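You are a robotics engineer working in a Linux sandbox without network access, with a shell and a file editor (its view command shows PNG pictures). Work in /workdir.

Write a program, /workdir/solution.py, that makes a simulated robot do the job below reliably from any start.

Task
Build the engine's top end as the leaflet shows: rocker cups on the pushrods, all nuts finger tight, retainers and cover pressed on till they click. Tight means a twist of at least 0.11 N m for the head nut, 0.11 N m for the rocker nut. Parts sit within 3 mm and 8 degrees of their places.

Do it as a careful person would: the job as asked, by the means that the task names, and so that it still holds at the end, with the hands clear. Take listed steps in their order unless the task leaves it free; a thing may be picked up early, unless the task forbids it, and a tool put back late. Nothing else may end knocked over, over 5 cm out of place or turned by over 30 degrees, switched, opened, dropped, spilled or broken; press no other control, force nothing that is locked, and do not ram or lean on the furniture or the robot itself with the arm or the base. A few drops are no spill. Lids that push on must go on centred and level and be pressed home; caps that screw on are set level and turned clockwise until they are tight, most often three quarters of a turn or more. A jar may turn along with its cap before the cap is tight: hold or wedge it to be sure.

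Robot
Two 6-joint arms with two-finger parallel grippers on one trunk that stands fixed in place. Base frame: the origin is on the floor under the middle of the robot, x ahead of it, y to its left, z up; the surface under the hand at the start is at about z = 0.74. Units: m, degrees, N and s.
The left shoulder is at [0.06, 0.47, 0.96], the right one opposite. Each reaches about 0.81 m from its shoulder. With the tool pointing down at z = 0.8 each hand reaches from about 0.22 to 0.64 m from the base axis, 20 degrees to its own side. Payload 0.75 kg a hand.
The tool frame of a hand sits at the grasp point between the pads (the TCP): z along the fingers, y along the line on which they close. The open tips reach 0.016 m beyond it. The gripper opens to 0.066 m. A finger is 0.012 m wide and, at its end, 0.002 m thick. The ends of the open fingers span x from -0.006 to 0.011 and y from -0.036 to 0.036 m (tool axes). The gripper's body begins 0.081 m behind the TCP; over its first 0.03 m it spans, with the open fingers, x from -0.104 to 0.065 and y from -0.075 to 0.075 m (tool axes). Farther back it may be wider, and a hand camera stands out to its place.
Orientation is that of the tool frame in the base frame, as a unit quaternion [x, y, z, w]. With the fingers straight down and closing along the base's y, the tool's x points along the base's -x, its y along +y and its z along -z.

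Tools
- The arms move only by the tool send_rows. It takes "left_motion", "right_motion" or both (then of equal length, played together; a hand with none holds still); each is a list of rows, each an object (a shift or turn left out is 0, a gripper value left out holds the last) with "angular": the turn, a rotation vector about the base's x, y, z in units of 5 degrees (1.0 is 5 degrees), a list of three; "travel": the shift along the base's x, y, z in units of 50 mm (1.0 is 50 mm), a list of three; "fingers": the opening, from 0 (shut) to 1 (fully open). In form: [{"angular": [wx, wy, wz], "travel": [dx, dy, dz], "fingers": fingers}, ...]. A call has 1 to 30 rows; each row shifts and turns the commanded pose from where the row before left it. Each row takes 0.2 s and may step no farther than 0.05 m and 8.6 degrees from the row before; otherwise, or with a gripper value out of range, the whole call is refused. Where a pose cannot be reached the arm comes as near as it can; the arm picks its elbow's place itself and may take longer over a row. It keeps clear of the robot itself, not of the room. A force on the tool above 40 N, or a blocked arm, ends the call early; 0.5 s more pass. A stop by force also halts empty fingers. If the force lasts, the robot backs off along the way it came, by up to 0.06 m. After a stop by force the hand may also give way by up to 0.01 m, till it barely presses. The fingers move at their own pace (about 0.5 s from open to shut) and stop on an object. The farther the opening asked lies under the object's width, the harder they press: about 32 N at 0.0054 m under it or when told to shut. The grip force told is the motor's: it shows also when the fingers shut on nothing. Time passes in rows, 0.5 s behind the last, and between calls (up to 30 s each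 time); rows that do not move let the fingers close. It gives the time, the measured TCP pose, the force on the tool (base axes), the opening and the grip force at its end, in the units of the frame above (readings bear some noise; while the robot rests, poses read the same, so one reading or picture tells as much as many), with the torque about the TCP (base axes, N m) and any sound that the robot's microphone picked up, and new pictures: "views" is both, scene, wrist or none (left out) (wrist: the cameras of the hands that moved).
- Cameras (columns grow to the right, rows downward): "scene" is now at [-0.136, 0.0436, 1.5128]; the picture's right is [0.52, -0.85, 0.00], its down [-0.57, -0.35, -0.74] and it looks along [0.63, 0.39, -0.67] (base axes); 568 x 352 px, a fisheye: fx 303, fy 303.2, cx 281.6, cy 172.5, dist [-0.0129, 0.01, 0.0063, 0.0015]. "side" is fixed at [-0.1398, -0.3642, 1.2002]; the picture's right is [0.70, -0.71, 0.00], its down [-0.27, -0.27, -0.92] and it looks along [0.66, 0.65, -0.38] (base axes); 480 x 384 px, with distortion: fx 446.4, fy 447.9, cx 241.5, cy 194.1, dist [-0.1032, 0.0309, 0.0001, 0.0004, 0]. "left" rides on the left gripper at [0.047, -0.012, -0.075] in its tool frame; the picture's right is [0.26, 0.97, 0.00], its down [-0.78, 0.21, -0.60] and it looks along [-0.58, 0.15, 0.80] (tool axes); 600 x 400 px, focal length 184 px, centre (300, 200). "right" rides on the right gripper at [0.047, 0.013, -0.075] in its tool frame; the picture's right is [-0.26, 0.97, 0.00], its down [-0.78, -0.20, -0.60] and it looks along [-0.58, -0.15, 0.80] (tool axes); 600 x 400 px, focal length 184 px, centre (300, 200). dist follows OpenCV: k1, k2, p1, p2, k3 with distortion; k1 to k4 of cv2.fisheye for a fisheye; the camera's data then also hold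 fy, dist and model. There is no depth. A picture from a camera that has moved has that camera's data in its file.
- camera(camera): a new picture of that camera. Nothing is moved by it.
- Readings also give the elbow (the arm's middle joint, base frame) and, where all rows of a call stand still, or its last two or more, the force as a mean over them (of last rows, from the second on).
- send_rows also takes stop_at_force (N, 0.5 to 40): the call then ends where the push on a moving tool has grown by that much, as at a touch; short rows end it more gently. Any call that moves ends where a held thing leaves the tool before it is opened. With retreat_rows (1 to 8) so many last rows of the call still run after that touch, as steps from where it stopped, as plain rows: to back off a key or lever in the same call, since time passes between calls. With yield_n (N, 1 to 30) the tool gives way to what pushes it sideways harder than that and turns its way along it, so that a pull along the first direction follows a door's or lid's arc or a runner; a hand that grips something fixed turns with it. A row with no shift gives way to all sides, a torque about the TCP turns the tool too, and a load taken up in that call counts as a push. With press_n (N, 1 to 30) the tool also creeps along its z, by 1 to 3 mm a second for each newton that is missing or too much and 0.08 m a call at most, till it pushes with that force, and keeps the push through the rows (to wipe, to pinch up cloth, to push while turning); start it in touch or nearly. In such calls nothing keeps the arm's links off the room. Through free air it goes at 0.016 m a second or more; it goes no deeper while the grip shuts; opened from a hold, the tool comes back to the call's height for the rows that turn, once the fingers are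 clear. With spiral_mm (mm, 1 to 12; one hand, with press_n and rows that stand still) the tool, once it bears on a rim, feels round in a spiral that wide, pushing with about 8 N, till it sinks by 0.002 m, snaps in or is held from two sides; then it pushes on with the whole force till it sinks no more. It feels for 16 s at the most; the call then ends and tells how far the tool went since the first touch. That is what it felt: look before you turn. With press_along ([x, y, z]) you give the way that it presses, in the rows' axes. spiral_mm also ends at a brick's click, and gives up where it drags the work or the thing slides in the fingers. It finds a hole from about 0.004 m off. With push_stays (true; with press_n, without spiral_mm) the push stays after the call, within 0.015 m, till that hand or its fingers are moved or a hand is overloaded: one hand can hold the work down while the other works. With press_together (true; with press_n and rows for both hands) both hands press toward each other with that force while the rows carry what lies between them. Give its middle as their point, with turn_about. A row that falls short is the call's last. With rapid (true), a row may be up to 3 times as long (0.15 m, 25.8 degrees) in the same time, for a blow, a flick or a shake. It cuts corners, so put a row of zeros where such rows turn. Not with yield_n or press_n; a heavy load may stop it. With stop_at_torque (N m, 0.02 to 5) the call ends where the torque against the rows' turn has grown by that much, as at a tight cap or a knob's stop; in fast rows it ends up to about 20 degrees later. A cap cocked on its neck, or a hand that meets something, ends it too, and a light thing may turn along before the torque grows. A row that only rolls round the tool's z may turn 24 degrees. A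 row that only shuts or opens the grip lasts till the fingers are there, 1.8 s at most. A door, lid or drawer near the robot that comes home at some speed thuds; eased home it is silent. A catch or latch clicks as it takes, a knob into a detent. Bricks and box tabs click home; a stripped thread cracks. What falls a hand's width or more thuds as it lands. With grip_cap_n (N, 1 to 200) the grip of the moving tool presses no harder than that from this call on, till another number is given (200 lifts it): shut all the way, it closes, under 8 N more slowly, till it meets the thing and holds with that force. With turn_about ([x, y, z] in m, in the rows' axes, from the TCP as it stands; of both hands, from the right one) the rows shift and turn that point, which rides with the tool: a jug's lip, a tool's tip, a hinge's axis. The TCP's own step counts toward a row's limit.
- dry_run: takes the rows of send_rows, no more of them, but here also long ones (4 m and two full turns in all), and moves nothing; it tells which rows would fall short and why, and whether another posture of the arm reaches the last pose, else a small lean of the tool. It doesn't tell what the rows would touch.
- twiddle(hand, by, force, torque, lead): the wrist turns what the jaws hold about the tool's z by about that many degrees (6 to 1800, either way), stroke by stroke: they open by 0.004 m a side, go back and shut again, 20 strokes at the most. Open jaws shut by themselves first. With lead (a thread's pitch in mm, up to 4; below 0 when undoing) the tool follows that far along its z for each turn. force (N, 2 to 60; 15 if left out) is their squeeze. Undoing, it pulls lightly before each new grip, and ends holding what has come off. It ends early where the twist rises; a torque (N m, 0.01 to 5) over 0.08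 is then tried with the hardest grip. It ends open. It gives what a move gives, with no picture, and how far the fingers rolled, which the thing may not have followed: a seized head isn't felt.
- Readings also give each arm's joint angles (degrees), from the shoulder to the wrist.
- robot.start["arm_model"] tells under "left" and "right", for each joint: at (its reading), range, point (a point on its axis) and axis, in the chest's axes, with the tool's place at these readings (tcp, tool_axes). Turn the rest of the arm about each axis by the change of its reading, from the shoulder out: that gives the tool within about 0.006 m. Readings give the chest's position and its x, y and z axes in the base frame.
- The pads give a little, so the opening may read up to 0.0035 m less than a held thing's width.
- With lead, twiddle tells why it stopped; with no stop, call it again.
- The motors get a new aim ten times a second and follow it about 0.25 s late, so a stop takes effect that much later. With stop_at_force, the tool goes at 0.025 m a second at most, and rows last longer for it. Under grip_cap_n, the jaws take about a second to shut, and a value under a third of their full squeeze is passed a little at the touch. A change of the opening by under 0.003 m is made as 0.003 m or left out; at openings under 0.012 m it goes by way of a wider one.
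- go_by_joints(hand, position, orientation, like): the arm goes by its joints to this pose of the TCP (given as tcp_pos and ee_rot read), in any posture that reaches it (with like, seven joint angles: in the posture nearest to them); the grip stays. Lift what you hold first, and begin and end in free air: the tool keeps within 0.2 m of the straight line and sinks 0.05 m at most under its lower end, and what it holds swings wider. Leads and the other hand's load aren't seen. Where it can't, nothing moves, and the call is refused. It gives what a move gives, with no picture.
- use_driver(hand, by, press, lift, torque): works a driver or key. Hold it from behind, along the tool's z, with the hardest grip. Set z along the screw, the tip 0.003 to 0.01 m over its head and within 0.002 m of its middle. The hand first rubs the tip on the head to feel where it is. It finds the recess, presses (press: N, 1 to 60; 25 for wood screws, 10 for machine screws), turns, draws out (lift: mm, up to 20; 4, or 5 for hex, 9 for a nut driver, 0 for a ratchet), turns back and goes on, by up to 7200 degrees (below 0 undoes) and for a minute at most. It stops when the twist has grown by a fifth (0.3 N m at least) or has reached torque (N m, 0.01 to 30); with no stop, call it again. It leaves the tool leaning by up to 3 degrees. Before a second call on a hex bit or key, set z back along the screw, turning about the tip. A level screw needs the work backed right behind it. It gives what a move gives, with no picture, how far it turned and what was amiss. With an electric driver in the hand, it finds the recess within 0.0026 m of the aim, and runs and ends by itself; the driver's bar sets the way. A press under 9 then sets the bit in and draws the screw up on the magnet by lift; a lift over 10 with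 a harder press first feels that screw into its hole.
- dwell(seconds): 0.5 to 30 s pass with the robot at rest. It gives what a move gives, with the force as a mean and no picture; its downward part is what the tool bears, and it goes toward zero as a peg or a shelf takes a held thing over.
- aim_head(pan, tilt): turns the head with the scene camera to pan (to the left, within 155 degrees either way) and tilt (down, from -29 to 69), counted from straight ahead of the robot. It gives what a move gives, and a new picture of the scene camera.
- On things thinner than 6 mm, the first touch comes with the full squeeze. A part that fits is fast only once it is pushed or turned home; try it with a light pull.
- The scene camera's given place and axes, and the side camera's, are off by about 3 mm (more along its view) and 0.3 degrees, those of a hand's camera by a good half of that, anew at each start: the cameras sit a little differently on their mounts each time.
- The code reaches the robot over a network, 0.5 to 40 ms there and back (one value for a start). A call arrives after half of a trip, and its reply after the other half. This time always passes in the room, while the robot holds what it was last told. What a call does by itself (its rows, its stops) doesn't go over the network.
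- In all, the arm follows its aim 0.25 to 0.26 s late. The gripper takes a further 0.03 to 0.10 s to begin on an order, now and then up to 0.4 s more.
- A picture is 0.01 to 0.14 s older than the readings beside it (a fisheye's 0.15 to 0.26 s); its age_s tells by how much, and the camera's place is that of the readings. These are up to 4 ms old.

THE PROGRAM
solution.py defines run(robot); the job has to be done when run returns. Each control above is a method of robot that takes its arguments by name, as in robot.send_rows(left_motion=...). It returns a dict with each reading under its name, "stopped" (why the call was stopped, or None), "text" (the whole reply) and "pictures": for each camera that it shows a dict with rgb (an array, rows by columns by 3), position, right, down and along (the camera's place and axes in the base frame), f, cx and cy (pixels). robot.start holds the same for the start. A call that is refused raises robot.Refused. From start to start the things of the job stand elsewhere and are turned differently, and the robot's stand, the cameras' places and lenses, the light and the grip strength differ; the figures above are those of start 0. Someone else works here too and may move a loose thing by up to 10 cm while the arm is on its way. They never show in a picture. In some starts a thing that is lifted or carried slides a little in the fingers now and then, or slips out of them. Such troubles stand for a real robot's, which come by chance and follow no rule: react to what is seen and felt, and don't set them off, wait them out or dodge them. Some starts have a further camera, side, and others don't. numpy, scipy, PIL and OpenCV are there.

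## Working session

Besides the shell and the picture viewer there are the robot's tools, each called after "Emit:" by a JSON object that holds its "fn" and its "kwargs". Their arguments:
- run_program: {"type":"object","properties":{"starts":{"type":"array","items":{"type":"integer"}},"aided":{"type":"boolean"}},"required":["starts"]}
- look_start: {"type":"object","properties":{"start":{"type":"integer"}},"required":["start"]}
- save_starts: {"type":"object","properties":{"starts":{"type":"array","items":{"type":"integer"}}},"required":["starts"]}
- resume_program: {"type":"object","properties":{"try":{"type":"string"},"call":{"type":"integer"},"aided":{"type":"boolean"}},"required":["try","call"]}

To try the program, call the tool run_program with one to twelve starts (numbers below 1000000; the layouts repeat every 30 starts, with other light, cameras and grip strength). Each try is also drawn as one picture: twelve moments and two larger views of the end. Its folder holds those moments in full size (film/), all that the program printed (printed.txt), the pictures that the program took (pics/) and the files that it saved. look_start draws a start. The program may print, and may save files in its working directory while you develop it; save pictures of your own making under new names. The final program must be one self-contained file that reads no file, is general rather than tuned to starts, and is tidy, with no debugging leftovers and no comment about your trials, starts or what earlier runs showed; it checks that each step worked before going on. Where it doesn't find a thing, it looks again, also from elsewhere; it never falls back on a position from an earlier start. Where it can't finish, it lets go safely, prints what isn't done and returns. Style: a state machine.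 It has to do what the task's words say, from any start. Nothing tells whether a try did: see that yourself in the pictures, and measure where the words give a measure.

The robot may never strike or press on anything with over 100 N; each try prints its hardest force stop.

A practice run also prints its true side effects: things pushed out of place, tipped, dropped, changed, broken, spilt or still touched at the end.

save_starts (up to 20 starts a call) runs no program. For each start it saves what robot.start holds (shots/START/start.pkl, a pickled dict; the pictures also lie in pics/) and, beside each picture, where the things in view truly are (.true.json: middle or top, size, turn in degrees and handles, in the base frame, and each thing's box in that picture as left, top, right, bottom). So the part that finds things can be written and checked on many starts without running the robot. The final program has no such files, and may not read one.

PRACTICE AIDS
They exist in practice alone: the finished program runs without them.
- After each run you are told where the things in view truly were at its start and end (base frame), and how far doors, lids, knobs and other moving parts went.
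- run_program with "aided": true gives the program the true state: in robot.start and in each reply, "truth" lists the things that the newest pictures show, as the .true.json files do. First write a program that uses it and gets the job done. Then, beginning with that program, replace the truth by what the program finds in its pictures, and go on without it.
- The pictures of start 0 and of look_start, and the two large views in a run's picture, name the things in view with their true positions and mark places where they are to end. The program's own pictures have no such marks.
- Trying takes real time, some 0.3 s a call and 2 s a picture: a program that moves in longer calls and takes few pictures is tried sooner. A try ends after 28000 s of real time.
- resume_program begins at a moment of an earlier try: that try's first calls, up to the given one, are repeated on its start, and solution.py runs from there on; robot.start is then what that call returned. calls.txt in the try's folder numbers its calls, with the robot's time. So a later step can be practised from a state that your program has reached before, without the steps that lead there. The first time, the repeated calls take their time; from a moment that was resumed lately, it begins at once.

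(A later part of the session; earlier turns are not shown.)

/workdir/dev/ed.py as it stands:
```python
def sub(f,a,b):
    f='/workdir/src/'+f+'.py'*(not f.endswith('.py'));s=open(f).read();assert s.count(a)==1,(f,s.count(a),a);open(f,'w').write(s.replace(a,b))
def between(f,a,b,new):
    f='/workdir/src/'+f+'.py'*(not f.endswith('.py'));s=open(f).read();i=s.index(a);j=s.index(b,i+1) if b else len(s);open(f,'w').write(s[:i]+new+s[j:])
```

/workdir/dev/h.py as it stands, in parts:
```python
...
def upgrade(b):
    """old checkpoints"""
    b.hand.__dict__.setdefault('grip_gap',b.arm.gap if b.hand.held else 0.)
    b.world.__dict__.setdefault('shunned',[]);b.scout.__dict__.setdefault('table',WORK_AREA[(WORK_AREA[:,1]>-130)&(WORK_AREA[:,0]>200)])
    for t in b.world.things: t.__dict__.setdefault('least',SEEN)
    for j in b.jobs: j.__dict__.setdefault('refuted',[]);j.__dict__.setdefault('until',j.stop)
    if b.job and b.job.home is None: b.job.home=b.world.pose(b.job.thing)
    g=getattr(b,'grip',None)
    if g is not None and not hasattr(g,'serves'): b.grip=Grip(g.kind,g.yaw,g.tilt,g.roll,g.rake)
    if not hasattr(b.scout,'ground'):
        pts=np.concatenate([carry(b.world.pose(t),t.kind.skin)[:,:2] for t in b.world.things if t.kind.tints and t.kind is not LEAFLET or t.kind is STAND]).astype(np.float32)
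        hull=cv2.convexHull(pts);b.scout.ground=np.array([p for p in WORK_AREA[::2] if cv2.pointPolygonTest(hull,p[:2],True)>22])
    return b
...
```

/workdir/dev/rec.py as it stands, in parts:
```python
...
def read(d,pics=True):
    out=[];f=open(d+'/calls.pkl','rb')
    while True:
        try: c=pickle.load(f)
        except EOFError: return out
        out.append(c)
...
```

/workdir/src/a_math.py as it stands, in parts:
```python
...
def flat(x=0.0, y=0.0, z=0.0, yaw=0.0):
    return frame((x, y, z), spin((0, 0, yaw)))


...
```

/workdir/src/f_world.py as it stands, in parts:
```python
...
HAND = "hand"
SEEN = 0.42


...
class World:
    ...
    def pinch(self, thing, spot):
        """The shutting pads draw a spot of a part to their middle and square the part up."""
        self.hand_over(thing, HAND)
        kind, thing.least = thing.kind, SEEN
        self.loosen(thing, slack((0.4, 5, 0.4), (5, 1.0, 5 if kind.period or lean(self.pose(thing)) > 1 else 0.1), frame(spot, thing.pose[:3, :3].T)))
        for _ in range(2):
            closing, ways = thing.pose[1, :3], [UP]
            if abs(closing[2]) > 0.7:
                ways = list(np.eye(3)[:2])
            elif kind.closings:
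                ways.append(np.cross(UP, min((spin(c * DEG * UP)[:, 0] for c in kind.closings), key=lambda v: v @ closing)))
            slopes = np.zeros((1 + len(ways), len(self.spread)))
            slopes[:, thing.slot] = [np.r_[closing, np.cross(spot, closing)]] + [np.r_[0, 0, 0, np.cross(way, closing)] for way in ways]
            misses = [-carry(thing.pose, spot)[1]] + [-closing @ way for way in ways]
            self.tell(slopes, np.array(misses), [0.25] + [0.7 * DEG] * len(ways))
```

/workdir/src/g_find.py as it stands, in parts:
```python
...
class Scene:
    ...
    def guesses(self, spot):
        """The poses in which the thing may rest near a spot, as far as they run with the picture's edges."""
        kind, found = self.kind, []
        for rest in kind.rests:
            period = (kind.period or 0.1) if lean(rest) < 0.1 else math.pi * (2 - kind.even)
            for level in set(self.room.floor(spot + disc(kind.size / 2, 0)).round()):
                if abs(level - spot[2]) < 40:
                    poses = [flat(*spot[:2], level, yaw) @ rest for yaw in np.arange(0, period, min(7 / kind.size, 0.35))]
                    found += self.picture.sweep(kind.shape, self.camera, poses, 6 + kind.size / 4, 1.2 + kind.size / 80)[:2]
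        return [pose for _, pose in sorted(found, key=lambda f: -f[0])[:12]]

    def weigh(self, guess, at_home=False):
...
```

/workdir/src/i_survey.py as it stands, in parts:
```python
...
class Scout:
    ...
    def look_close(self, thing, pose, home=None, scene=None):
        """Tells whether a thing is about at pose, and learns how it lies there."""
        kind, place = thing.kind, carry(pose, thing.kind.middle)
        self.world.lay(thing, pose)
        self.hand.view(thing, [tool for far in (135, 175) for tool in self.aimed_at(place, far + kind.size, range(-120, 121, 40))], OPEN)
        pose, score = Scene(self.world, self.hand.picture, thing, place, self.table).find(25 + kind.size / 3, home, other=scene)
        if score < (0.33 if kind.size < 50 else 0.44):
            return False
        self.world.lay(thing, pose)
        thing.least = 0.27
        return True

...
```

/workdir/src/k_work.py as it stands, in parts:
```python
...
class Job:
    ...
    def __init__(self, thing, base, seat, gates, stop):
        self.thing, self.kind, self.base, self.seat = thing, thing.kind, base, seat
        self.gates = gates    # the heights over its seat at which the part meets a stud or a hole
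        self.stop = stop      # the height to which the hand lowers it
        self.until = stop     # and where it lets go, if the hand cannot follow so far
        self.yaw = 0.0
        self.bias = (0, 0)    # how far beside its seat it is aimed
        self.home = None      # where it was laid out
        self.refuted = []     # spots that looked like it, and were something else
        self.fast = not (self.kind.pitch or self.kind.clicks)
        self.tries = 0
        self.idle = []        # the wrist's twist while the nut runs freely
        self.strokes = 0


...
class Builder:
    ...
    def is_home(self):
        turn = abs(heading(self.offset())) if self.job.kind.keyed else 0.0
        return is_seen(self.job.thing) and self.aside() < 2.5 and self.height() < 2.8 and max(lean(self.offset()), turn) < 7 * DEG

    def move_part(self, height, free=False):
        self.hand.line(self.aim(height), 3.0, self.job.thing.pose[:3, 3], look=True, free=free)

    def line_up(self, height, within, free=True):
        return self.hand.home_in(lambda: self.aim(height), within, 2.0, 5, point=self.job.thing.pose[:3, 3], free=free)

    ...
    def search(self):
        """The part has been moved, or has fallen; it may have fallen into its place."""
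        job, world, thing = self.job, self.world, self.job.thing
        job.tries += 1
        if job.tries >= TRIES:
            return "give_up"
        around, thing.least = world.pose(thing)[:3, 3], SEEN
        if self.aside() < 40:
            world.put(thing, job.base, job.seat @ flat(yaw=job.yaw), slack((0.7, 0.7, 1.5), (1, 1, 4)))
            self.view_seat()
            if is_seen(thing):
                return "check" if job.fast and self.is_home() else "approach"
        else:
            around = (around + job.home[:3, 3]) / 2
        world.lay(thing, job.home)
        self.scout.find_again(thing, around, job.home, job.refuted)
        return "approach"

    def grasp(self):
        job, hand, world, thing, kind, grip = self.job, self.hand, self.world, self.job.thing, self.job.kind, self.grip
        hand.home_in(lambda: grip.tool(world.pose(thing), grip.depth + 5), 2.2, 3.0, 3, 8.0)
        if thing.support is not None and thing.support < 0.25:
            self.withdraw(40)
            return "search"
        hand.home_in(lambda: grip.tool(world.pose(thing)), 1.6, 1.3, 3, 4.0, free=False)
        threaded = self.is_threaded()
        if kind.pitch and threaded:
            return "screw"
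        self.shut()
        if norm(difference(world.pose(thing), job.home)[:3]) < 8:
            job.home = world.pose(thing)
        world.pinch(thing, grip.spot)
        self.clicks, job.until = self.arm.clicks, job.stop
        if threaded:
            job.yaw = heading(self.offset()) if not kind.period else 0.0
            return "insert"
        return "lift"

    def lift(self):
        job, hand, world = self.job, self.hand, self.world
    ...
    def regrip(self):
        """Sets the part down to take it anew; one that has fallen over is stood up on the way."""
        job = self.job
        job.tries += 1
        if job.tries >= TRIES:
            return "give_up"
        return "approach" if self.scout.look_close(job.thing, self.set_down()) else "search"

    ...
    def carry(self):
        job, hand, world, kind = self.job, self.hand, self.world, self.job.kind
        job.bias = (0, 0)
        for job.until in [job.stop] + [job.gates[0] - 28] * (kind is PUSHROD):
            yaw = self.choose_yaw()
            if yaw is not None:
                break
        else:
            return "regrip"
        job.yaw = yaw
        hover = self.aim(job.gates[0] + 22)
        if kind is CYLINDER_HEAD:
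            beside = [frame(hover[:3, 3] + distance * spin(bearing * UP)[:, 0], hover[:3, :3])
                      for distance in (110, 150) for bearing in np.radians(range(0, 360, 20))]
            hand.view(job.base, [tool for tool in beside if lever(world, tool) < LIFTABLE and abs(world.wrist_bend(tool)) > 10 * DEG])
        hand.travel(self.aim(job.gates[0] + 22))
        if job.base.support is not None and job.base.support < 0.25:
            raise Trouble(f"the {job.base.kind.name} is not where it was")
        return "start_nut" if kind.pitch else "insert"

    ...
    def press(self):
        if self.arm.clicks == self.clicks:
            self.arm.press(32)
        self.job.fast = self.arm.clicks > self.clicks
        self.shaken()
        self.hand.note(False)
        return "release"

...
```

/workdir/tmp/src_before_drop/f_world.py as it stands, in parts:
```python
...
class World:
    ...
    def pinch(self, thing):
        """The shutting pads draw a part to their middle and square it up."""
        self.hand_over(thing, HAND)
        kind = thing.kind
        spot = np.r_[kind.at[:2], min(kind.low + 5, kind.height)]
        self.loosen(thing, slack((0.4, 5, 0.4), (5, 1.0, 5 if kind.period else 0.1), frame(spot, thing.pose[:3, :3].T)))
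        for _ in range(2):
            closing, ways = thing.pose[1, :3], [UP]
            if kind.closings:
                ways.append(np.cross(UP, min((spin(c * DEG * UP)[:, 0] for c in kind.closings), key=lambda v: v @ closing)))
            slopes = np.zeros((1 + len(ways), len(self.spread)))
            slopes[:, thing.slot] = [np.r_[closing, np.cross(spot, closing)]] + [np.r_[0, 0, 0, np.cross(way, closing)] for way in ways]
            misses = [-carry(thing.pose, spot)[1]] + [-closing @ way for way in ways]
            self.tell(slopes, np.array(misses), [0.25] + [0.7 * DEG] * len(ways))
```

```bash
cd /workdir; cat > /tmp/e.py <<'EOF'
from ed import *
sub('f_world','SEEN = 0.42\n','SEEN, FAINT = 0.42, 0.27    # shares of an outline that a picture bears out\n')
sub('f_world','kind, thing.least = thing.kind, SEEN','kind = thing.kind')
sub('i_survey','thing.least = 0.27','thing.least = FAINT')
sub('g_find','''        return [pose for _, pose in sorted(found, key=lambda f: -f[0])[:12]]
''','''        poses = [pose for _, pose in sorted(found, key=lambda f: -f[0])[:12]]
        return poses + [pose @ flat(yaw=math.pi) for pose in poses[:2] if kind.tints]
''')
sub('k_work','''        self.fast = not (self.kind.pitch or self.kind.clicks)
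        self.tries = 0
''','''        self.felt = False     # whether the fingers have tried its seat for it
        self.fast = self.kind.plain
        self.tries = 0
''')
sub('k_work','''                return "check" if job.fast and self.is_home() else "approach"
        else:''','''                return "check" if job.fast and self.is_home() else "approach"
            if (thing.support or 0.0) > FAINT and not job.felt:    # steel on steel shows faintly; the fingers will tell
                thing.least, job.felt = FAINT, True
                return "approach"
        else:''')
sub('k_work','''            return "insert"
        return "lift"
''','''            return "insert"
        thing.least = SEEN
        return "lift"
''')
sub('k_work','''        job.bias = (0, 0)
        for job.until''','''        job.bias, job.felt, job.fast = (0, 0), False, kind.plain
        for job.until''')
sub('k_work','self.job.fast = self.arm.clicks > self.clicks','self.job.fast = self.job.fast or self.arm.clicks > self.clicks')
EOF
cd dev; PYTHONPATH=. python3 /tmp/e.py; cd ..; sed -n 1,60p src/c_parts.py; grep -n -B6 -A8 'stopped\|force' runs/050_start78/log.txt | sed -n 1,40p | cut -c1-260
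```

```text
# ------------------------------------------------------------------ the kit
# The engine's parts share their axes: x along the long side, y toward the pushrods, z up from the part's foot.

TABLE = 740.0
STUDS = [(-54, -43), (54, 43), (54, -43), (-54, 43)]
DOWEL_HOLES = [(-54, -10), (54, -10)]
VALVES = [(-21.2, -24.2), (21.2, -24.2)]
ROCKER_STUDS = [(-21.2, 0), (21.2, 0)]
PUSHROD_HOLES = [(-21.1, 26.3), (21.1, 26.3)]
DECK = 82.0
STUD = 41.2
HEAD = 30.3


def hexagon(radius):
    return [(radius * math.cos(i * math.pi / 3), radius * math.sin(i * math.pi / 3)) for i in range(6)]


def block_shape():
    """Its origin lies on the deck."""
    shape = Shape().solid(-62, 62, -52, 52, -75, 0).rectangle(-62, 62, -52, 52, 0, 4).ring(0, -15, 0, 28.1, 40)
    shape.solid(-68.9, 68.9, -57.8, 57.8, -63, -9.5).rectangle(-68.9, 68.9, -57.8, 57.8, -9.5, 4)
    shape.solid(-88.8, 88.8, -74.2, 74.2, -DECK, -74.9).rectangle(-88.8, 88.8, -74.2, 74.2, -74.9, 5)
    for x, y in STUDS:
        shape.rod(x, y, 3.6, 0, STUD).ring(math.copysign(79.3, x), math.copysign(64.3, y), -69.9, 4.7)
    for x, y in DOWEL_HOLES:
        shape.ring(x, y, 0, 5.2)
    for x, y in PUSHROD_HOLES:
        shape.ring(x, y, 0, 3.7)
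    return shape


def gasket_shape():
    shape = Shape().rectangle(-62, 62, -52, 52, 2).ring(0, -15, 2, 27.5, 40)
    shape.solid(-62, 62, 12.5, 52, 0, 2).solid(-62, 62, -52, -42.5, 0, 2)
    shape.solid(-62, -27.5, -52, 52, 0, 2).solid(27.5, 62, -52, 52, 0, 2)
    for holes, radius in ((STUDS, 4.7), (DOWEL_HOLES, 5.4), (PUSHROD_HOLES, 4.95)):
        for x, y in holes:
            shape.ring(x, y, 2, radius)
    return shape


def head_shape():
    top = Shape().solid(-69, 69, -58, 58, -HEAD + 2, -0.5).rectangle(-69, 69, -58, 58, -0.5, 4)
    top.solid(-62, 62, -52, 52, -HEAD, 0).solid(-11, 11, -66, -57, -27, -5)
    top.solid(-34.3, 34.3, -41, 41, 0, 5.4).rectangle(-34.3, 34.3, -41, 41, 5.4).box(-28.1, 28.1, -8, 8, 5.4, 24.2, foot=False)
    for holes, z, radius in ((STUDS, 0.3, 4.75), (DOWEL_HOLES, 0.3, 5.45), (PUSHROD_HOLES, 5.5, 3.7)):
        for x, y in holes:
            top.ring(x, y, z, radius)
    for x, y in ROCKER_STUDS:
        top.rod(x, y, 6.05, 24.2, 41.8).rod(x, y, 2.9, 41.8, 57.9)
    for x, y in VALVES:
        top.rod(x, y, 6.2, 5.4, 12.6, foot=True).rod(x, y, 2.85, 12.6, 37.5)
    return Shape().add(top, flat(z=HEAD))


def nut_shape(radius, bore, height, flange=0.0):
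    shape = Shape().path(hexagon(radius), height, 2).path(hexagon(bore), height, 2)
    shape.cylinders.append((0, 0, radius * 0.87, 0, height))
    for x, y in hexagon(radius):
85-    Grip yaw 90 tilt 28 rake 0 [-12.  16. 111.   4.  26. -10.] [526.9 563.4 739.6] [  0.    0.1 -82.6]
86-== 61 grasp head left 16 tries 0 cpu 34
87-  62 t162 line err [0.6 0.2 0.6] [ 0.  -0.1 -0.1] F[0 0 2] gap 65.5/0N head:0.64  
88-  63 t166 line err [ 0.6 -0.8 -1.1] [ 0.1 -0.2  0.1] F[ 0 -1  3] gap 65.5/0N head:0.52  
89-  64 t167 fingers  F[-2  0  5] gap 55.6/33N   
90-== 64 lift head left 16 tries 0 cpu 34
91:    >> 65 stopped in row 9 (left hand): the held thing left the tool; the commanded pose is now the measured one
92-!! lift: the head has left the fingers
93-!! DROP head at 67 t 171.1 [540.  564.6 787.3] [  2.6  -1.8 -82.6] home [527.  563.4 739.6] [  0.    0.  -82.6] [([0.52, 0.562, 0.784], [0.138, 0.124, 0.089], -82.0)]
94-== 67 recover head left 16 tries 1 cpu 34
95-  69 t173 fingers  F[ 1  0 -1] gap 65.8/0N   
96-  70 t176 line err [-0.8 -1.1 -1.2] [-0.2  0.1 -0.3] F[ 0  1 -2] gap 65.8/0N head:0.12  
97-== 70 search head left 16 tries 1 cpu 34
98-  71 t180 travel err [-0.8 -0.3 -0.6] [-0.1  0.2 -0.5] F[-4 -1 -1] gap 65.8/0N block:0.79 head:0.76  
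99-    found 0.85 [525.5 563.8 738.8] [ -0.3   0.3 -82.3] lean 0 4s
--
191-  135 t353 fingers  F[ 3 -1  0] gap 11.9/33N   
192-  136 t357 roll 147>-152 tw 0.03 F[ 4 -2 -3] gap 11.9/33N true 136.0 0.865
193-  137 t362 roll -152>147 tw 0.00 F[ 1  0 -1] gap 22.0/0N true 136.0 0.865
194-  137 seen head:0.63 headnut:0.57 OFF [ 0.   0.  -0.2] [ -0.1  -0.1 -73.7] miss [-0.4  0.5  0.9 -0.2 -0.6 -1.2]
195-== 137 screw head nut left 15 tries 0 cpu 64
196-  138 t364 fingers  F[1 0 0] gap 11.9/33N   
197:    >> 139 stopped in row 13 (left hand): the torque grew by the amount asked; the commanded pose is now the measured one
198-  140 t367 roll 147>-64 tw 0.01 F[1 0 2] gap 11.9/33N true -77.0 0.865
199-  141 t370 roll -64>116 tw 0.03 F[ 0  0 -1] gap 22.0/0N true -77.0 0.865
200-  141 seen cover:0.72 head:0.67 headnut:0.61 OFF [ 0.   0.  -0.1] [-0.   0.  11.6] miss [-0.8  0.9  1.   0.4 -0.7  1.9]
201-== 141 tighten head nut left 15 tries 0 cpu 64
202-  142 t372 line err [-0.2  0.8 -0.1] [ 0.4 -0.5 -0.9] F[-3  0 -1] gap 22.0/0N cover:0.76 head:0.64 headnut:0.60  OFF [ 0.  -0.  -0.1] [-0.1  0.  11.7]
203-  143 t373 fingers  F[-4  1  0] gap 12.3/33N   
204-  144 t374 roll 113>112 tw 0.10 F[-2  2  1] gap 12.3/33N true -79.0 0.865
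205-  145 t375 roll 112>109 tw 0.16 F[-4  2  0] gap 12.3/34N true -82.0 0.865
--
273-  193 t494 roll -152>148 tw -0.04 F[2 0 1] gap 22.0/0N true 125.0 0.865
274-  193 seen block:0.63 tray:0.62 head:0.50 headnut:0.47 OFF [ 0.   0.1 -1.7] [ -0.1  -0.  -85.8] miss [-0.9  0.8 -2.8  0.  -0.2  1. ]
275-== 193 screw head nut left 14 tries 0 cpu 73
276-  194 t495 line err [-1.   0.4 -1.5] [0.1 0.1 0.3] F[-5  2 -1] gap 22.0/0N block:0.63 tray:0.63 head:0.51 headnut:0.52  OFF [ 0.   0.1 -1.7] [ -0.1  -0.1 -85.8]
277-  195 t497 line err [-0.3  0.2 -0.1] [ 0.  -0.1  0.2] F[ 1  0 -1] gap 22.0/0N block:0.63 tray:0.64 head:0.50 headnut:0.50  OFF [ 0.   0.1 -1.8] [ -0.1  -0.1 -86.1]
278-  196 t498 fingers  F[2 0 0] gap 12.3/33N   
279:    >> 197 stopped in row 13 (left hand): the torque grew by the amount asked; the commanded pose is now the measured one
280-  198 t502 roll 147>-61 tw 0.03 F[ 0 -1  0] gap 12.3/32N true -84.0 0.865
```

```bash
cd /workdir; grep -n 'class Kind' -A42 src/c_parts.py; grep -n -B7 -A8 '>> 57[0-9]' runs/050_start78/log.txt | sed -n 1,24p | cut -c1-300
```

```text
123:class Kind:
124-    """A sort of thing: how it looks, and how the fingers take it."""
125-
126-    def __init__(self, name, shape, height, period=None, rest=0.0, tints=(), width=0.0, closings=None,
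127-                 at=(0.0, 0.0), low=0.0, pinch=(3.3, 15.0), spare=12.0, force=200, tilt=0, weight=0.0, pitch=0.0, clicks=False,
128-                 rise=30.0, ups=(UP,), even=False, topple=18):
129-        self.name, self.shape, self.height = name, shape, height
130-        self.skin = shape.skin()
131-        self.size = np.ptp(self.skin, axis=0).max()
132-        self.middle = (self.skin.min(0) + self.skin.max(0)) / 2
133-        self.period = period and period * DEG    # the turn after which it looks the same; None if it is round
134-        self.keyed = (period or 0) >= 180        # it goes on one way round only
135-        self.rest = rest                         # height of its origin over the table, where it is laid out
136-        self.tints = tints                       # colour, points that show it, weight
137-        self.width = width                       # between the pads
138-        self.closings = closings                 # headings of the line on which the fingers close; None for any
139-        self.at = np.array([*at, 0.0])           # the middle of the grip, seen from above
140-        self.low = low                           # how far over its origin the fingertips stay
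141-        self.pinch = np.array([pinch[0], 0.0, pinch[1]])    # the point of the tool that comes over or on that middle
142-        self.spare = spare                       # the fingers come this much wider than the part
143-        self.force = force
144-        self.tilt = tilt                         # the best lean of the hand, in degrees
145-        self.weight = weight
146-        self.rise = rise                         # that frees it from what it stands in
147-        self.pitch = pitch                       # of its thread
148-        self.clicks = clicks                     # it is pressed on till it clicks
149-        self.rests = [resting(self.skin, up) for up in ups]    # the ways in which it may come to lie
150-        self.even = even                         # its two ends are alike
151-        self.topple = topple * DEG               # let go at this lean from a way of lying, it still settles into it
152-        self.over_end = frame((0, 0, height), np.diag([1.0, -1.0, -1.0]))
153-
154-
155-BLOCK = Kind("block", block_shape(), STUD, 360, DECK, [("metal", disc(50, 0), 1), ("blue", disc(95, -75, 70), 4)])
156-TRAY = Kind("tray", tray_shape(), 35, 360, 10, [("wood", disc(115, 0), 1)], at=(3, 89))
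157-LEAFLET = Kind("leaflet", leaflet_shape(), 262, 360, 0, [("paper", disc(60, 40) * (2.5, 0.3, 1), 1)])
158-PLINTH = Kind("robot", Shape().solid(-150, 172, -700, 700, 760, 836).rod(60, 470, 100, 836, 960), 0)
159-STAND = Kind("stand", Shape().solid(-60, 60, -50, 50, -14, 0), 0, 180, 14)
160-GASKET = Kind("gasket", gasket_shape(), 2, 360, 14, [("copper", disc(55, 2), 1)],
161-              39.5, (90, 270), (0, 32.25), -3.5, (3.0, 12.0), 9.0, 14)
162-CYLINDER_HEAD = Kind("head", head_shape(), 89, 360, 0, [("metal", disc(60, HEAD), 1), ("table", disc(110, 0, 90), 0.5)],
163-                     55.5, (0, 180), (0, -1.5), HEAD + 8, (3.3, 12.0), 11.0, tilt=32, weight=7.0)
164-COVER = Kind("cover", Shape().box(-38, 38, -44, 44, 0, 74).rod(0, 0, 14, 74, 88.8, foot=True), 88.8, 180, 0,
165-             [("red", disc(40, 55), 1)], 28, low=75.5, pinch=(2.0, 10.0), spare=16.0, clicks=True, ups=(UP, SIDE, (1, 0, 0)))
802-  568 t1346 line err [ 0.9 -1.   1.2] [-0.4  0.3  0.2] F[ 1  0 -1] gap 26.2/0N tray:0.69 rockern:0.71  
803-  569 t1347 fingers  F[ 3 -4  1] gap 12.9/33N   
804-== 569 lift rocker nut left 2 tries 0 cpu 176
805-  570 t1349 line err [ 0.5 -0.9 -1.8] [-0.1 -0.1  0.1] F[ 1 -2 -2] gap 12.9/33N tray:0.56 rockern:0.79 held [ 2.9  0.  21.7] 12 
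806-== 570 carry rocker nut left 2 tries 0 cpu 176
807-  571 t1354 travel err [ 3.6 -1.2  2.7] [-0.1 -0.3 -0. ] F[ 4 -2  0] gap 12.9/33N block:0.67 tray:0.73 head:0.59 rockern:0.81 held [ 2.7  0.1 21.8] 12 OFF [ 1.5  3.8 31. ] [ 0.4 -0.1  9.8]
808-== 571 start_nut rocker nut left 2 tries 0 cpu 177
809:    >> 572 stopped in row 10 (left hand): the force on the tool passed its limit at 40 N (the readings are from after the stop); the commanded pose is now the measured one
810-  574 t1358 line err [-0.  -0.1 -0.6] [ 0.   0.  -0.1] F[ 0  1 -1] gap 12.9/33N block:0.70 tray:0.71 head:0.54 rockern:0.69 held [ 2.7  0.1 21.8] 12 OFF [0.1 0.  7.9] [-0.3  0.1  9.8]
811-  575 t1360 line err [-0.1  0.1  2.4] [ 0.1 -0.  -0.2] F[-4  1 14] gap 12.9/33N block:0.68 tray:0.71 head:0.53 rockern:0.74 held [ 2.7  0.1 22. ] 12 OFF [-0.1  0.   6.5] [0.  0.1 9.8]
812-== 575 release rocker nut left 2 tries 0 cpu 178
813-  576 t1362 fingers  F[1 0 1] gap 23.1/0N   
814-  577 t1364 line err [ 0.2  0.2 -0.3] [ 0.1  0.3 -0.1] F[ 0  0 -2] gap 23.1/0N block:0.70 tray:0.72 head:0.60 rockern:0.72  OFF [-0.1  0.2  6.3] [ 0.5 -0.1 10. ]
815-== 577 check rocker nut left 2 tries 0 cpu 179
816-== 577 approach rocker nut left 2 tries 1 cpu 179
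817-  578 t1366 travel err [0.4 0.5 0.6] [ 0.1 -0.  -0.2] F[-4  2 -1] gap 25.9/0N block:0.72 tray:0.83 head:0.62 rockern:0.63  OFF [-0.  -0.   6.5] [ 0.6 -0.2  9.8]
```

```bash
cd /workdir; cat src/e_arm.py
```

```text
# ------------------------------------------------------------------ the arm

MOVING = [0, 1, 3, 4, 5, 6]
WRIST = 200.0    # from the wrist's middle to the grasp point
GIVE = np.radians([0.14, 0.14, 0.13, 0.6, 0.4, 0.0])    # how far each joint bends per N m
REACH = 596.0    # from the shoulder to the wrist, short of a straight elbow


class Chain:
    """The joints of the left arm, as the robot describes them."""

    def __init__(self, start):
        model = start["arm_model"]["left"]
        chest = frame(np.array(start["chest position"]) * 1000)
        self.rest = np.radians(model["at"])[MOVING]
        self.limits = np.radians(model["range"])[MOVING]
        self.points = carry(chest, np.array(model["point"])[MOVING] * 1000)
        self.axes = np.array([unit(model["axis"][j]) for j in MOVING])
        self.tool = chest @ frame(np.array(model["tcp"]) * 1000, Rotation.from_matrix(np.array(model["tool_axes"]).T).as_matrix())
        self.shoulder = self.points[1]

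    def forward(self, q):
        """The tool's pose, and the motion that each joint gives it (base frame, about the grasp point)."""
        turn, shift, points, axes = np.eye(3), np.zeros(3), np.zeros((6, 3)), np.zeros((6, 3))
        for j in range(6):
            points[j], axes[j] = turn @ self.points[j] + shift, turn @ self.axes[j]
            turn = turn @ spin(self.axes[j] * (q[j] - self.rest[j]))
            shift = points[j] - turn @ self.points[j]
        pose = frame(shift, turn) @ self.tool
        return pose, np.c_[np.cross(axes, pose[:3, 3] - points), axes].T

    def pose(self, q):
        return self.forward(q)[0]

    def loads(self, q):
        """How hard the hand's weight turns each joint: the lever, in units of 0.3 m."""
        pose, motions = self.forward(q)
        return -(motions[2] + np.cross(motions[3:].T, -120 * pose[:3, 2])[:, 2]) / 300

    def seed(self, pose):
        """Joint angles with the elbow up that bring the tool near to pose."""
        away = pose[:3, 3] - WRIST * pose[:3, 2] - self.shoulder
        bearing = math.atan2(away[1], away[0])
        bend = math.acos(min(norm(away) / 606, 0.99))
        rise = math.atan2(away[2], norm(away[:2]))
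        return np.array([-bearing, 78.7 * DEG - bend - rise, 11.3 * DEG + 2 * bend, 0, 90 * DEG + rise - bend, wrap(facing(pose) - bearing)])


class Stiction:
    """How far the aim of each joint must lead before the joint follows; learnt from every free move."""

    def __init__(self, chain):
        self.chain = chain
        self.payload = 0.0
        self.terms = np.radians([[0, 0.2, -0.3, 0, -0.1, 0],         # sag
                                 [0, -1.0, 0, 0, -0.1, 0],           # sag by the hand's weight
                                 [0, -0.3, -0.2, -1.0, -0.7, 0],     # sag by the payload
                                 [0.15, 0.45, 0.4, 0.15, 0.3, 0.2],  # friction
                                 [0, 0.5, 0.1, 0, 0.1, 0],           # friction by the hand's weight
                                 [0, 0.1, 0.05, 0.2, 0.1, 0]]).T     # friction by the payload
        sizes = [(0.3, 0.4, 0.2 if j < 3 else 0.8, 0.2, 0.25, 0.1 if j < 3 else 0.3) for j in range(6)]
        self.spread = np.array([np.diag(np.radians(size) ** 2) for size in sizes])

    def features(self, q, ways):
        loads, torques = self.chain.loads(q), -self.payload * self.chain.forward(q)[1][2] / 1000
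        return np.c_[np.ones(6), loads, torques, ways, ways * abs(loads), ways * abs(torques)]

    def lead(self, q, ways):
        return (self.features(q, ways) * self.terms).sum(1)

    def learn(self, q, ways, leads):
        self.spread += np.diag(np.radians([0.025, 0.005, 0, 0.02, 0.005, 0]) ** 2)
        for j, feature in enumerate(self.features(q, ways)):
            if ways[j]:
                gain = self.spread[j] @ feature / (feature @ self.spread[j] @ feature + (0.17 * DEG) ** 2)
                self.terms[j] += gain * (leads[j] - feature @ self.terms[j])
                self.spread[j] -= np.outer(gain, feature @ self.spread[j])


class Arm:
    """Moves the left arm by its joint angles, leading each joint's aim through its friction."""

    def __init__(self, robot):
        self.robot = robot
        self.chain = Chain(robot.start)
        self.stiction = Stiction(self.chain)
        self.clicks = 0
        self.take(robot.start)
        self.aim, self.commanded = self.q.copy(), self.chain.pose(self.q)
        self.owed = np.zeros(6)    # what each joint was asked for and has not yet followed

    def take(self, reply):
        """Notes a reply; the rounded joint angles are sharpened with the tool's pose."""
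        q = np.radians(reply["left_joint angles"])[MOVING]
        read = frame(np.array(reply["left_tcp_pos"]) * 1000, Rotation.from_quat(reply["left_ee_rot"]).as_matrix())
        pose, motions = self.chain.forward(q)
        weights = np.r_[np.full(3, 1 / 0.06), np.full(3, 1 / (0.06 * DEG))]
        slope = np.r_[motions * weights[:, None], np.eye(6) / (0.04 * DEG)]
        self.q = q + np.linalg.lstsq(slope, np.r_[difference(read, pose) * weights, np.zeros(6)], rcond=None)[0]
        self.reply = reply
        self.gap = reply["left_finger_gap"] * 1000
        self.clicks += any(sound in str(reply.get("heard")) for sound in ("snap", "click"))
        return reply

    def row(self, step):
        """The robot takes a row to 0.1 mm and 0.01 degrees; what is rounded off is made up in the next one."""
        shift, turn = step[:3].round(1), (step[3:] / DEG).round(2)
        self.commanded = nudged(self.commanded, np.r_[shift, turn * DEG])
        return {"travel": (shift / 50).tolist(), "angular": (turn / 5).tolist()}

    def rows(self, aims):
        rows = []
        for aim in aims:
            step = difference(self.chain.pose(aim), self.commanded)
            parts = int(max(norm(step[:3]) / 46, norm(step[3:]) / (8 * DEG))) + 1
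            for share in np.arange(1, parts + 1) / parts:
                rows.append(self.row(difference(self.chain.pose(self.aim + share * (aim - self.aim)), self.commanded)))
            self.aim = aim
        return rows

    def send(self, rows, look=False, **options):
        """Tells whether the rows ran to their end."""
        for first in range(0, len(rows), 30):
            views = "wrist" if look and first + 30 >= len(rows) else "none"
            reply = self.take(self.robot.send_rows(left_motion=rows[first:first + 30], views=views, **options))
            if reply["stopped"] or "out of reach" in reply["text"]:
                self.relax()
                return False
        return True

    def relax(self):
        """Aims the arm where it stands, so that it presses on nothing and its aim is known."""
        self.aim, self.owed = self.q + self.stiction.lead(self.q, np.zeros(6)), np.zeros(6)
        pose = self.commanded = self.chain.pose(self.aim)
        try:
            self.take(self.robot.go_by_joints(hand="left", position=(pose[:3, 3] / 1000).tolist(),
                                              orientation=Rotation.from_matrix(pose[:3, :3]).as_quat().tolist(),
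                                              like=np.insert(np.degrees(self.q), 2, 0.0).tolist()))
        except self.robot.Refused:
            self.aim, self.commanded = self.q.copy(), self.chain.pose(self.q)

    def follow(self, path, opening=None, look=False, free=True):
        """Runs through a list of joint angles, one for each row; free says that the hand will touch nothing."""
        path, ways, aims = np.r_[[self.q], path], np.zeros(6), []
        fine = (np.ptp(path, axis=0) < 0.6 * DEG) & (self.owed * (path[-1] - path[0]) > 0)
        extra = self.owed * fine
        for q, step in zip(path[1:], np.diff(path, axis=0)):
            ways = np.where(abs(step) > 1e-5, np.sign(step), ways)
            if not aims:
                aims.append(self.q + self.stiction.lead(self.q, 0.8 * ways))
            aims.append(q + self.stiction.lead(q, ways) + extra)
        rows = self.rows(aims) + [{}]
        if opening is not None:
            rows[len(rows) // 3]["fingers"] = opening / OPEN
        if not self.send(rows, look):
            return False
        stuck = free & (abs(self.q - path[0]) < 0.04 * DEG)
        self.owed = stuck * np.clip(extra + 0.7 * (path[-1] - self.q), -0.3 * DEG, 0.3 * DEG)
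        if free:
            turned = ((self.q - path) * ways).max(0) > 0.15 * DEG
            asked = ((path[-1] - path) * ways).max(0) > 0.3 * DEG
            self.stiction.learn(self.q, ways * (turned | asked), self.aim - self.q)
        return True

    def fingers(self, opening, look=False, **options):
        self.send([{"fingers": opening / OPEN}], look, **options)

    def spiral(self):
        """Feels round for a hole under a light push, and lets up again."""
        self.take(self.robot.send_rows(left_motion=[{}] * 10, press_n=8, press_along=[0, 0, -1], spiral_mm=3, views="none"))
        self.relax()

    def press(self, force):
        """Pushes straight down till it clicks or the push has grown to force. Each joint's aim leads by as much
        as the push bends it, so the tool neither leans nor drags sideways."""
        start, clicks = self.q, self.clicks
        pose, motions = self.chain.forward(start)
        torques = -motions[2] / 1000
        for push in range(4, 2 * force, 4):
            q = start + np.linalg.solve(motions, np.eye(6)[2]) * (self.chain.pose(self.q)[2, 3] - pose[2, 3])
            aim = q + self.stiction.lead(q, np.clip(20 * torques, -1, 1)) + GIVE * torques * push
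            if not self.send(self.rows([aim]) + [{}] * 2) or self.clicks > clicks or self.reply["left_ft_force"][2] > force:
                break
        self.relax()

    def roll(self, angle, sink=0.0, opening=None, look=False, **options):
        """Turns the last joint alone to an angle, after opening the fingers or letting the aim sink."""
        motions = self.chain.forward(self.aim)[1]
        rows = [] if opening is None else [{"fingers": opening / OPEN}]
        rows += self.rows([self.aim - sink * np.linalg.solve(motions, np.eye(6)[2])] if sink else [])
        turn = angle - self.aim[5]
        count = int(abs(turn) / (23 * DEG)) + 1
        axis = self.chain.forward(self.aim)[1][3:, 5]
        rows += [self.row(np.r_[0, 0, 0, axis * turn / count]) for _ in range(count)]
        self.aim = np.r_[self.aim[:5], angle]
        return self.send(rows + [{}] * 2, look, **options)

    def twist(self):
        """How hard the last joint turns clockwise."""
        return np.array(self.reply["left_ft_torque"]) @ self.chain.forward(self.q)[1][3:, 5]
```

```bash
cd /workdir; cat > /tmp/e.py <<'EOF'
from ed import *
sub('c_parts','''        self.rests = [resting''','''        self.plain = not (pitch or clicks)       # it is only set in its place
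        self.rests = [resting''')
sub('k_work','''        job = self.job
        for _ in range(6):
            self.line_up(job.gates[0] + 2.2, 0.6)''','''        job = self.job
        self.move_part(job.gates[0] + 8, free=True)
        for _ in range(6):
            self.line_up(job.gates[0] + 2.2, 0.6)''')
EOF
cd dev; PYTHONPATH=. python3 /tmp/e.py; cd ..
python3 - <<'EOF'
p='/workdir/dev/h.py';s=open(p).read()
s=s.replace("j.__dict__.setdefault('until',j.stop)","j.__dict__.setdefault('until',j.stop);j.__dict__.setdefault('felt',False)")
open(p,'w').write(s)
EOF
cat dev/stub.sh; cat solution.py; cat dev/v.py | head -20; ls runs/050_start82/ck* | head; ls runs/050_start84/ck* | sed -n 8,16p; cat dev/x21.py
```

```text
printf "import sys\nsys.path.insert(0,'/workdir/dev')\nfrom ${1:-h} import run\n" > /workdir/solution.py
import sys
sys.path.insert(0,'/workdir/dev')
from h import run
from g import *
import time
for _f in sorted(glob.glob('/workdir/src/*.py')): exec(compile(open(_f).read(),_f,'exec'))
exec(open('/workdir/dev/draw.py').read())
HAND_CAM=frame((47.2,-12.4,-75.6),Rotation.from_matrix([[0.2563,-0.7756,-0.5768],[0.9666,0.2055,0.1531],[-0.0002,-0.5968,0.8024]]).as_matrix())
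def maskf(pic,gap,cam=HAND_CAM,grow=4):
    for points in both_sides(FINGER, gap) + both_sides(KNUCKLE, gap): pic.cover(carry(inverse(cam), points),grow)
runs/050_start82/ck_0011_45.70.pkl
runs/050_start82/ck_0018_60.00.pkl
runs/050_start82/ck_0019_65.70.pkl
runs/050_start82/ck_0027_80.50.pkl
runs/050_start82/ck_0028_86.50.pkl
runs/050_start82/ck_0041_143.90.pkl
runs/050_start82/ck_0044_147.20.pkl
runs/050_start82/ck_0046_155.90.pkl
runs/050_start82/ck_0058_205.90.pkl
runs/050_start82/ck_0061_209.50.pkl
runs/050_start84/ck_0047_126.90.pkl
runs/050_start84/ck_0048_132.30.pkl
runs/050_start84/ck_0059_151.70.pkl
runs/050_start84/ck_0061_167.20.pkl
runs/050_start84/ck_0063_186.80.pkl
runs/050_start84/ck_0065_206.00.pkl
runs/050_start84/ck_0067_226.20.pkl
runs/050_start84/ck_0069_246.90.pkl
runs/050_start84/ck_0071_268.00.pkl
"""resume at a rod's insertion with a wrong depth"""
from h import *
def run(robot):
    b=begin(robot);j=b.job;e=float(open('/workdir/tmp/arg').read());b.world.touched_down(j.thing,e)
    go(b,lambda b:j not in b.jobs or b.state in('finish','report'));print('error',e,'done',j not in b.jobs,'calls',b.robot.n-b.robot.base,'tries',j.tries)
```

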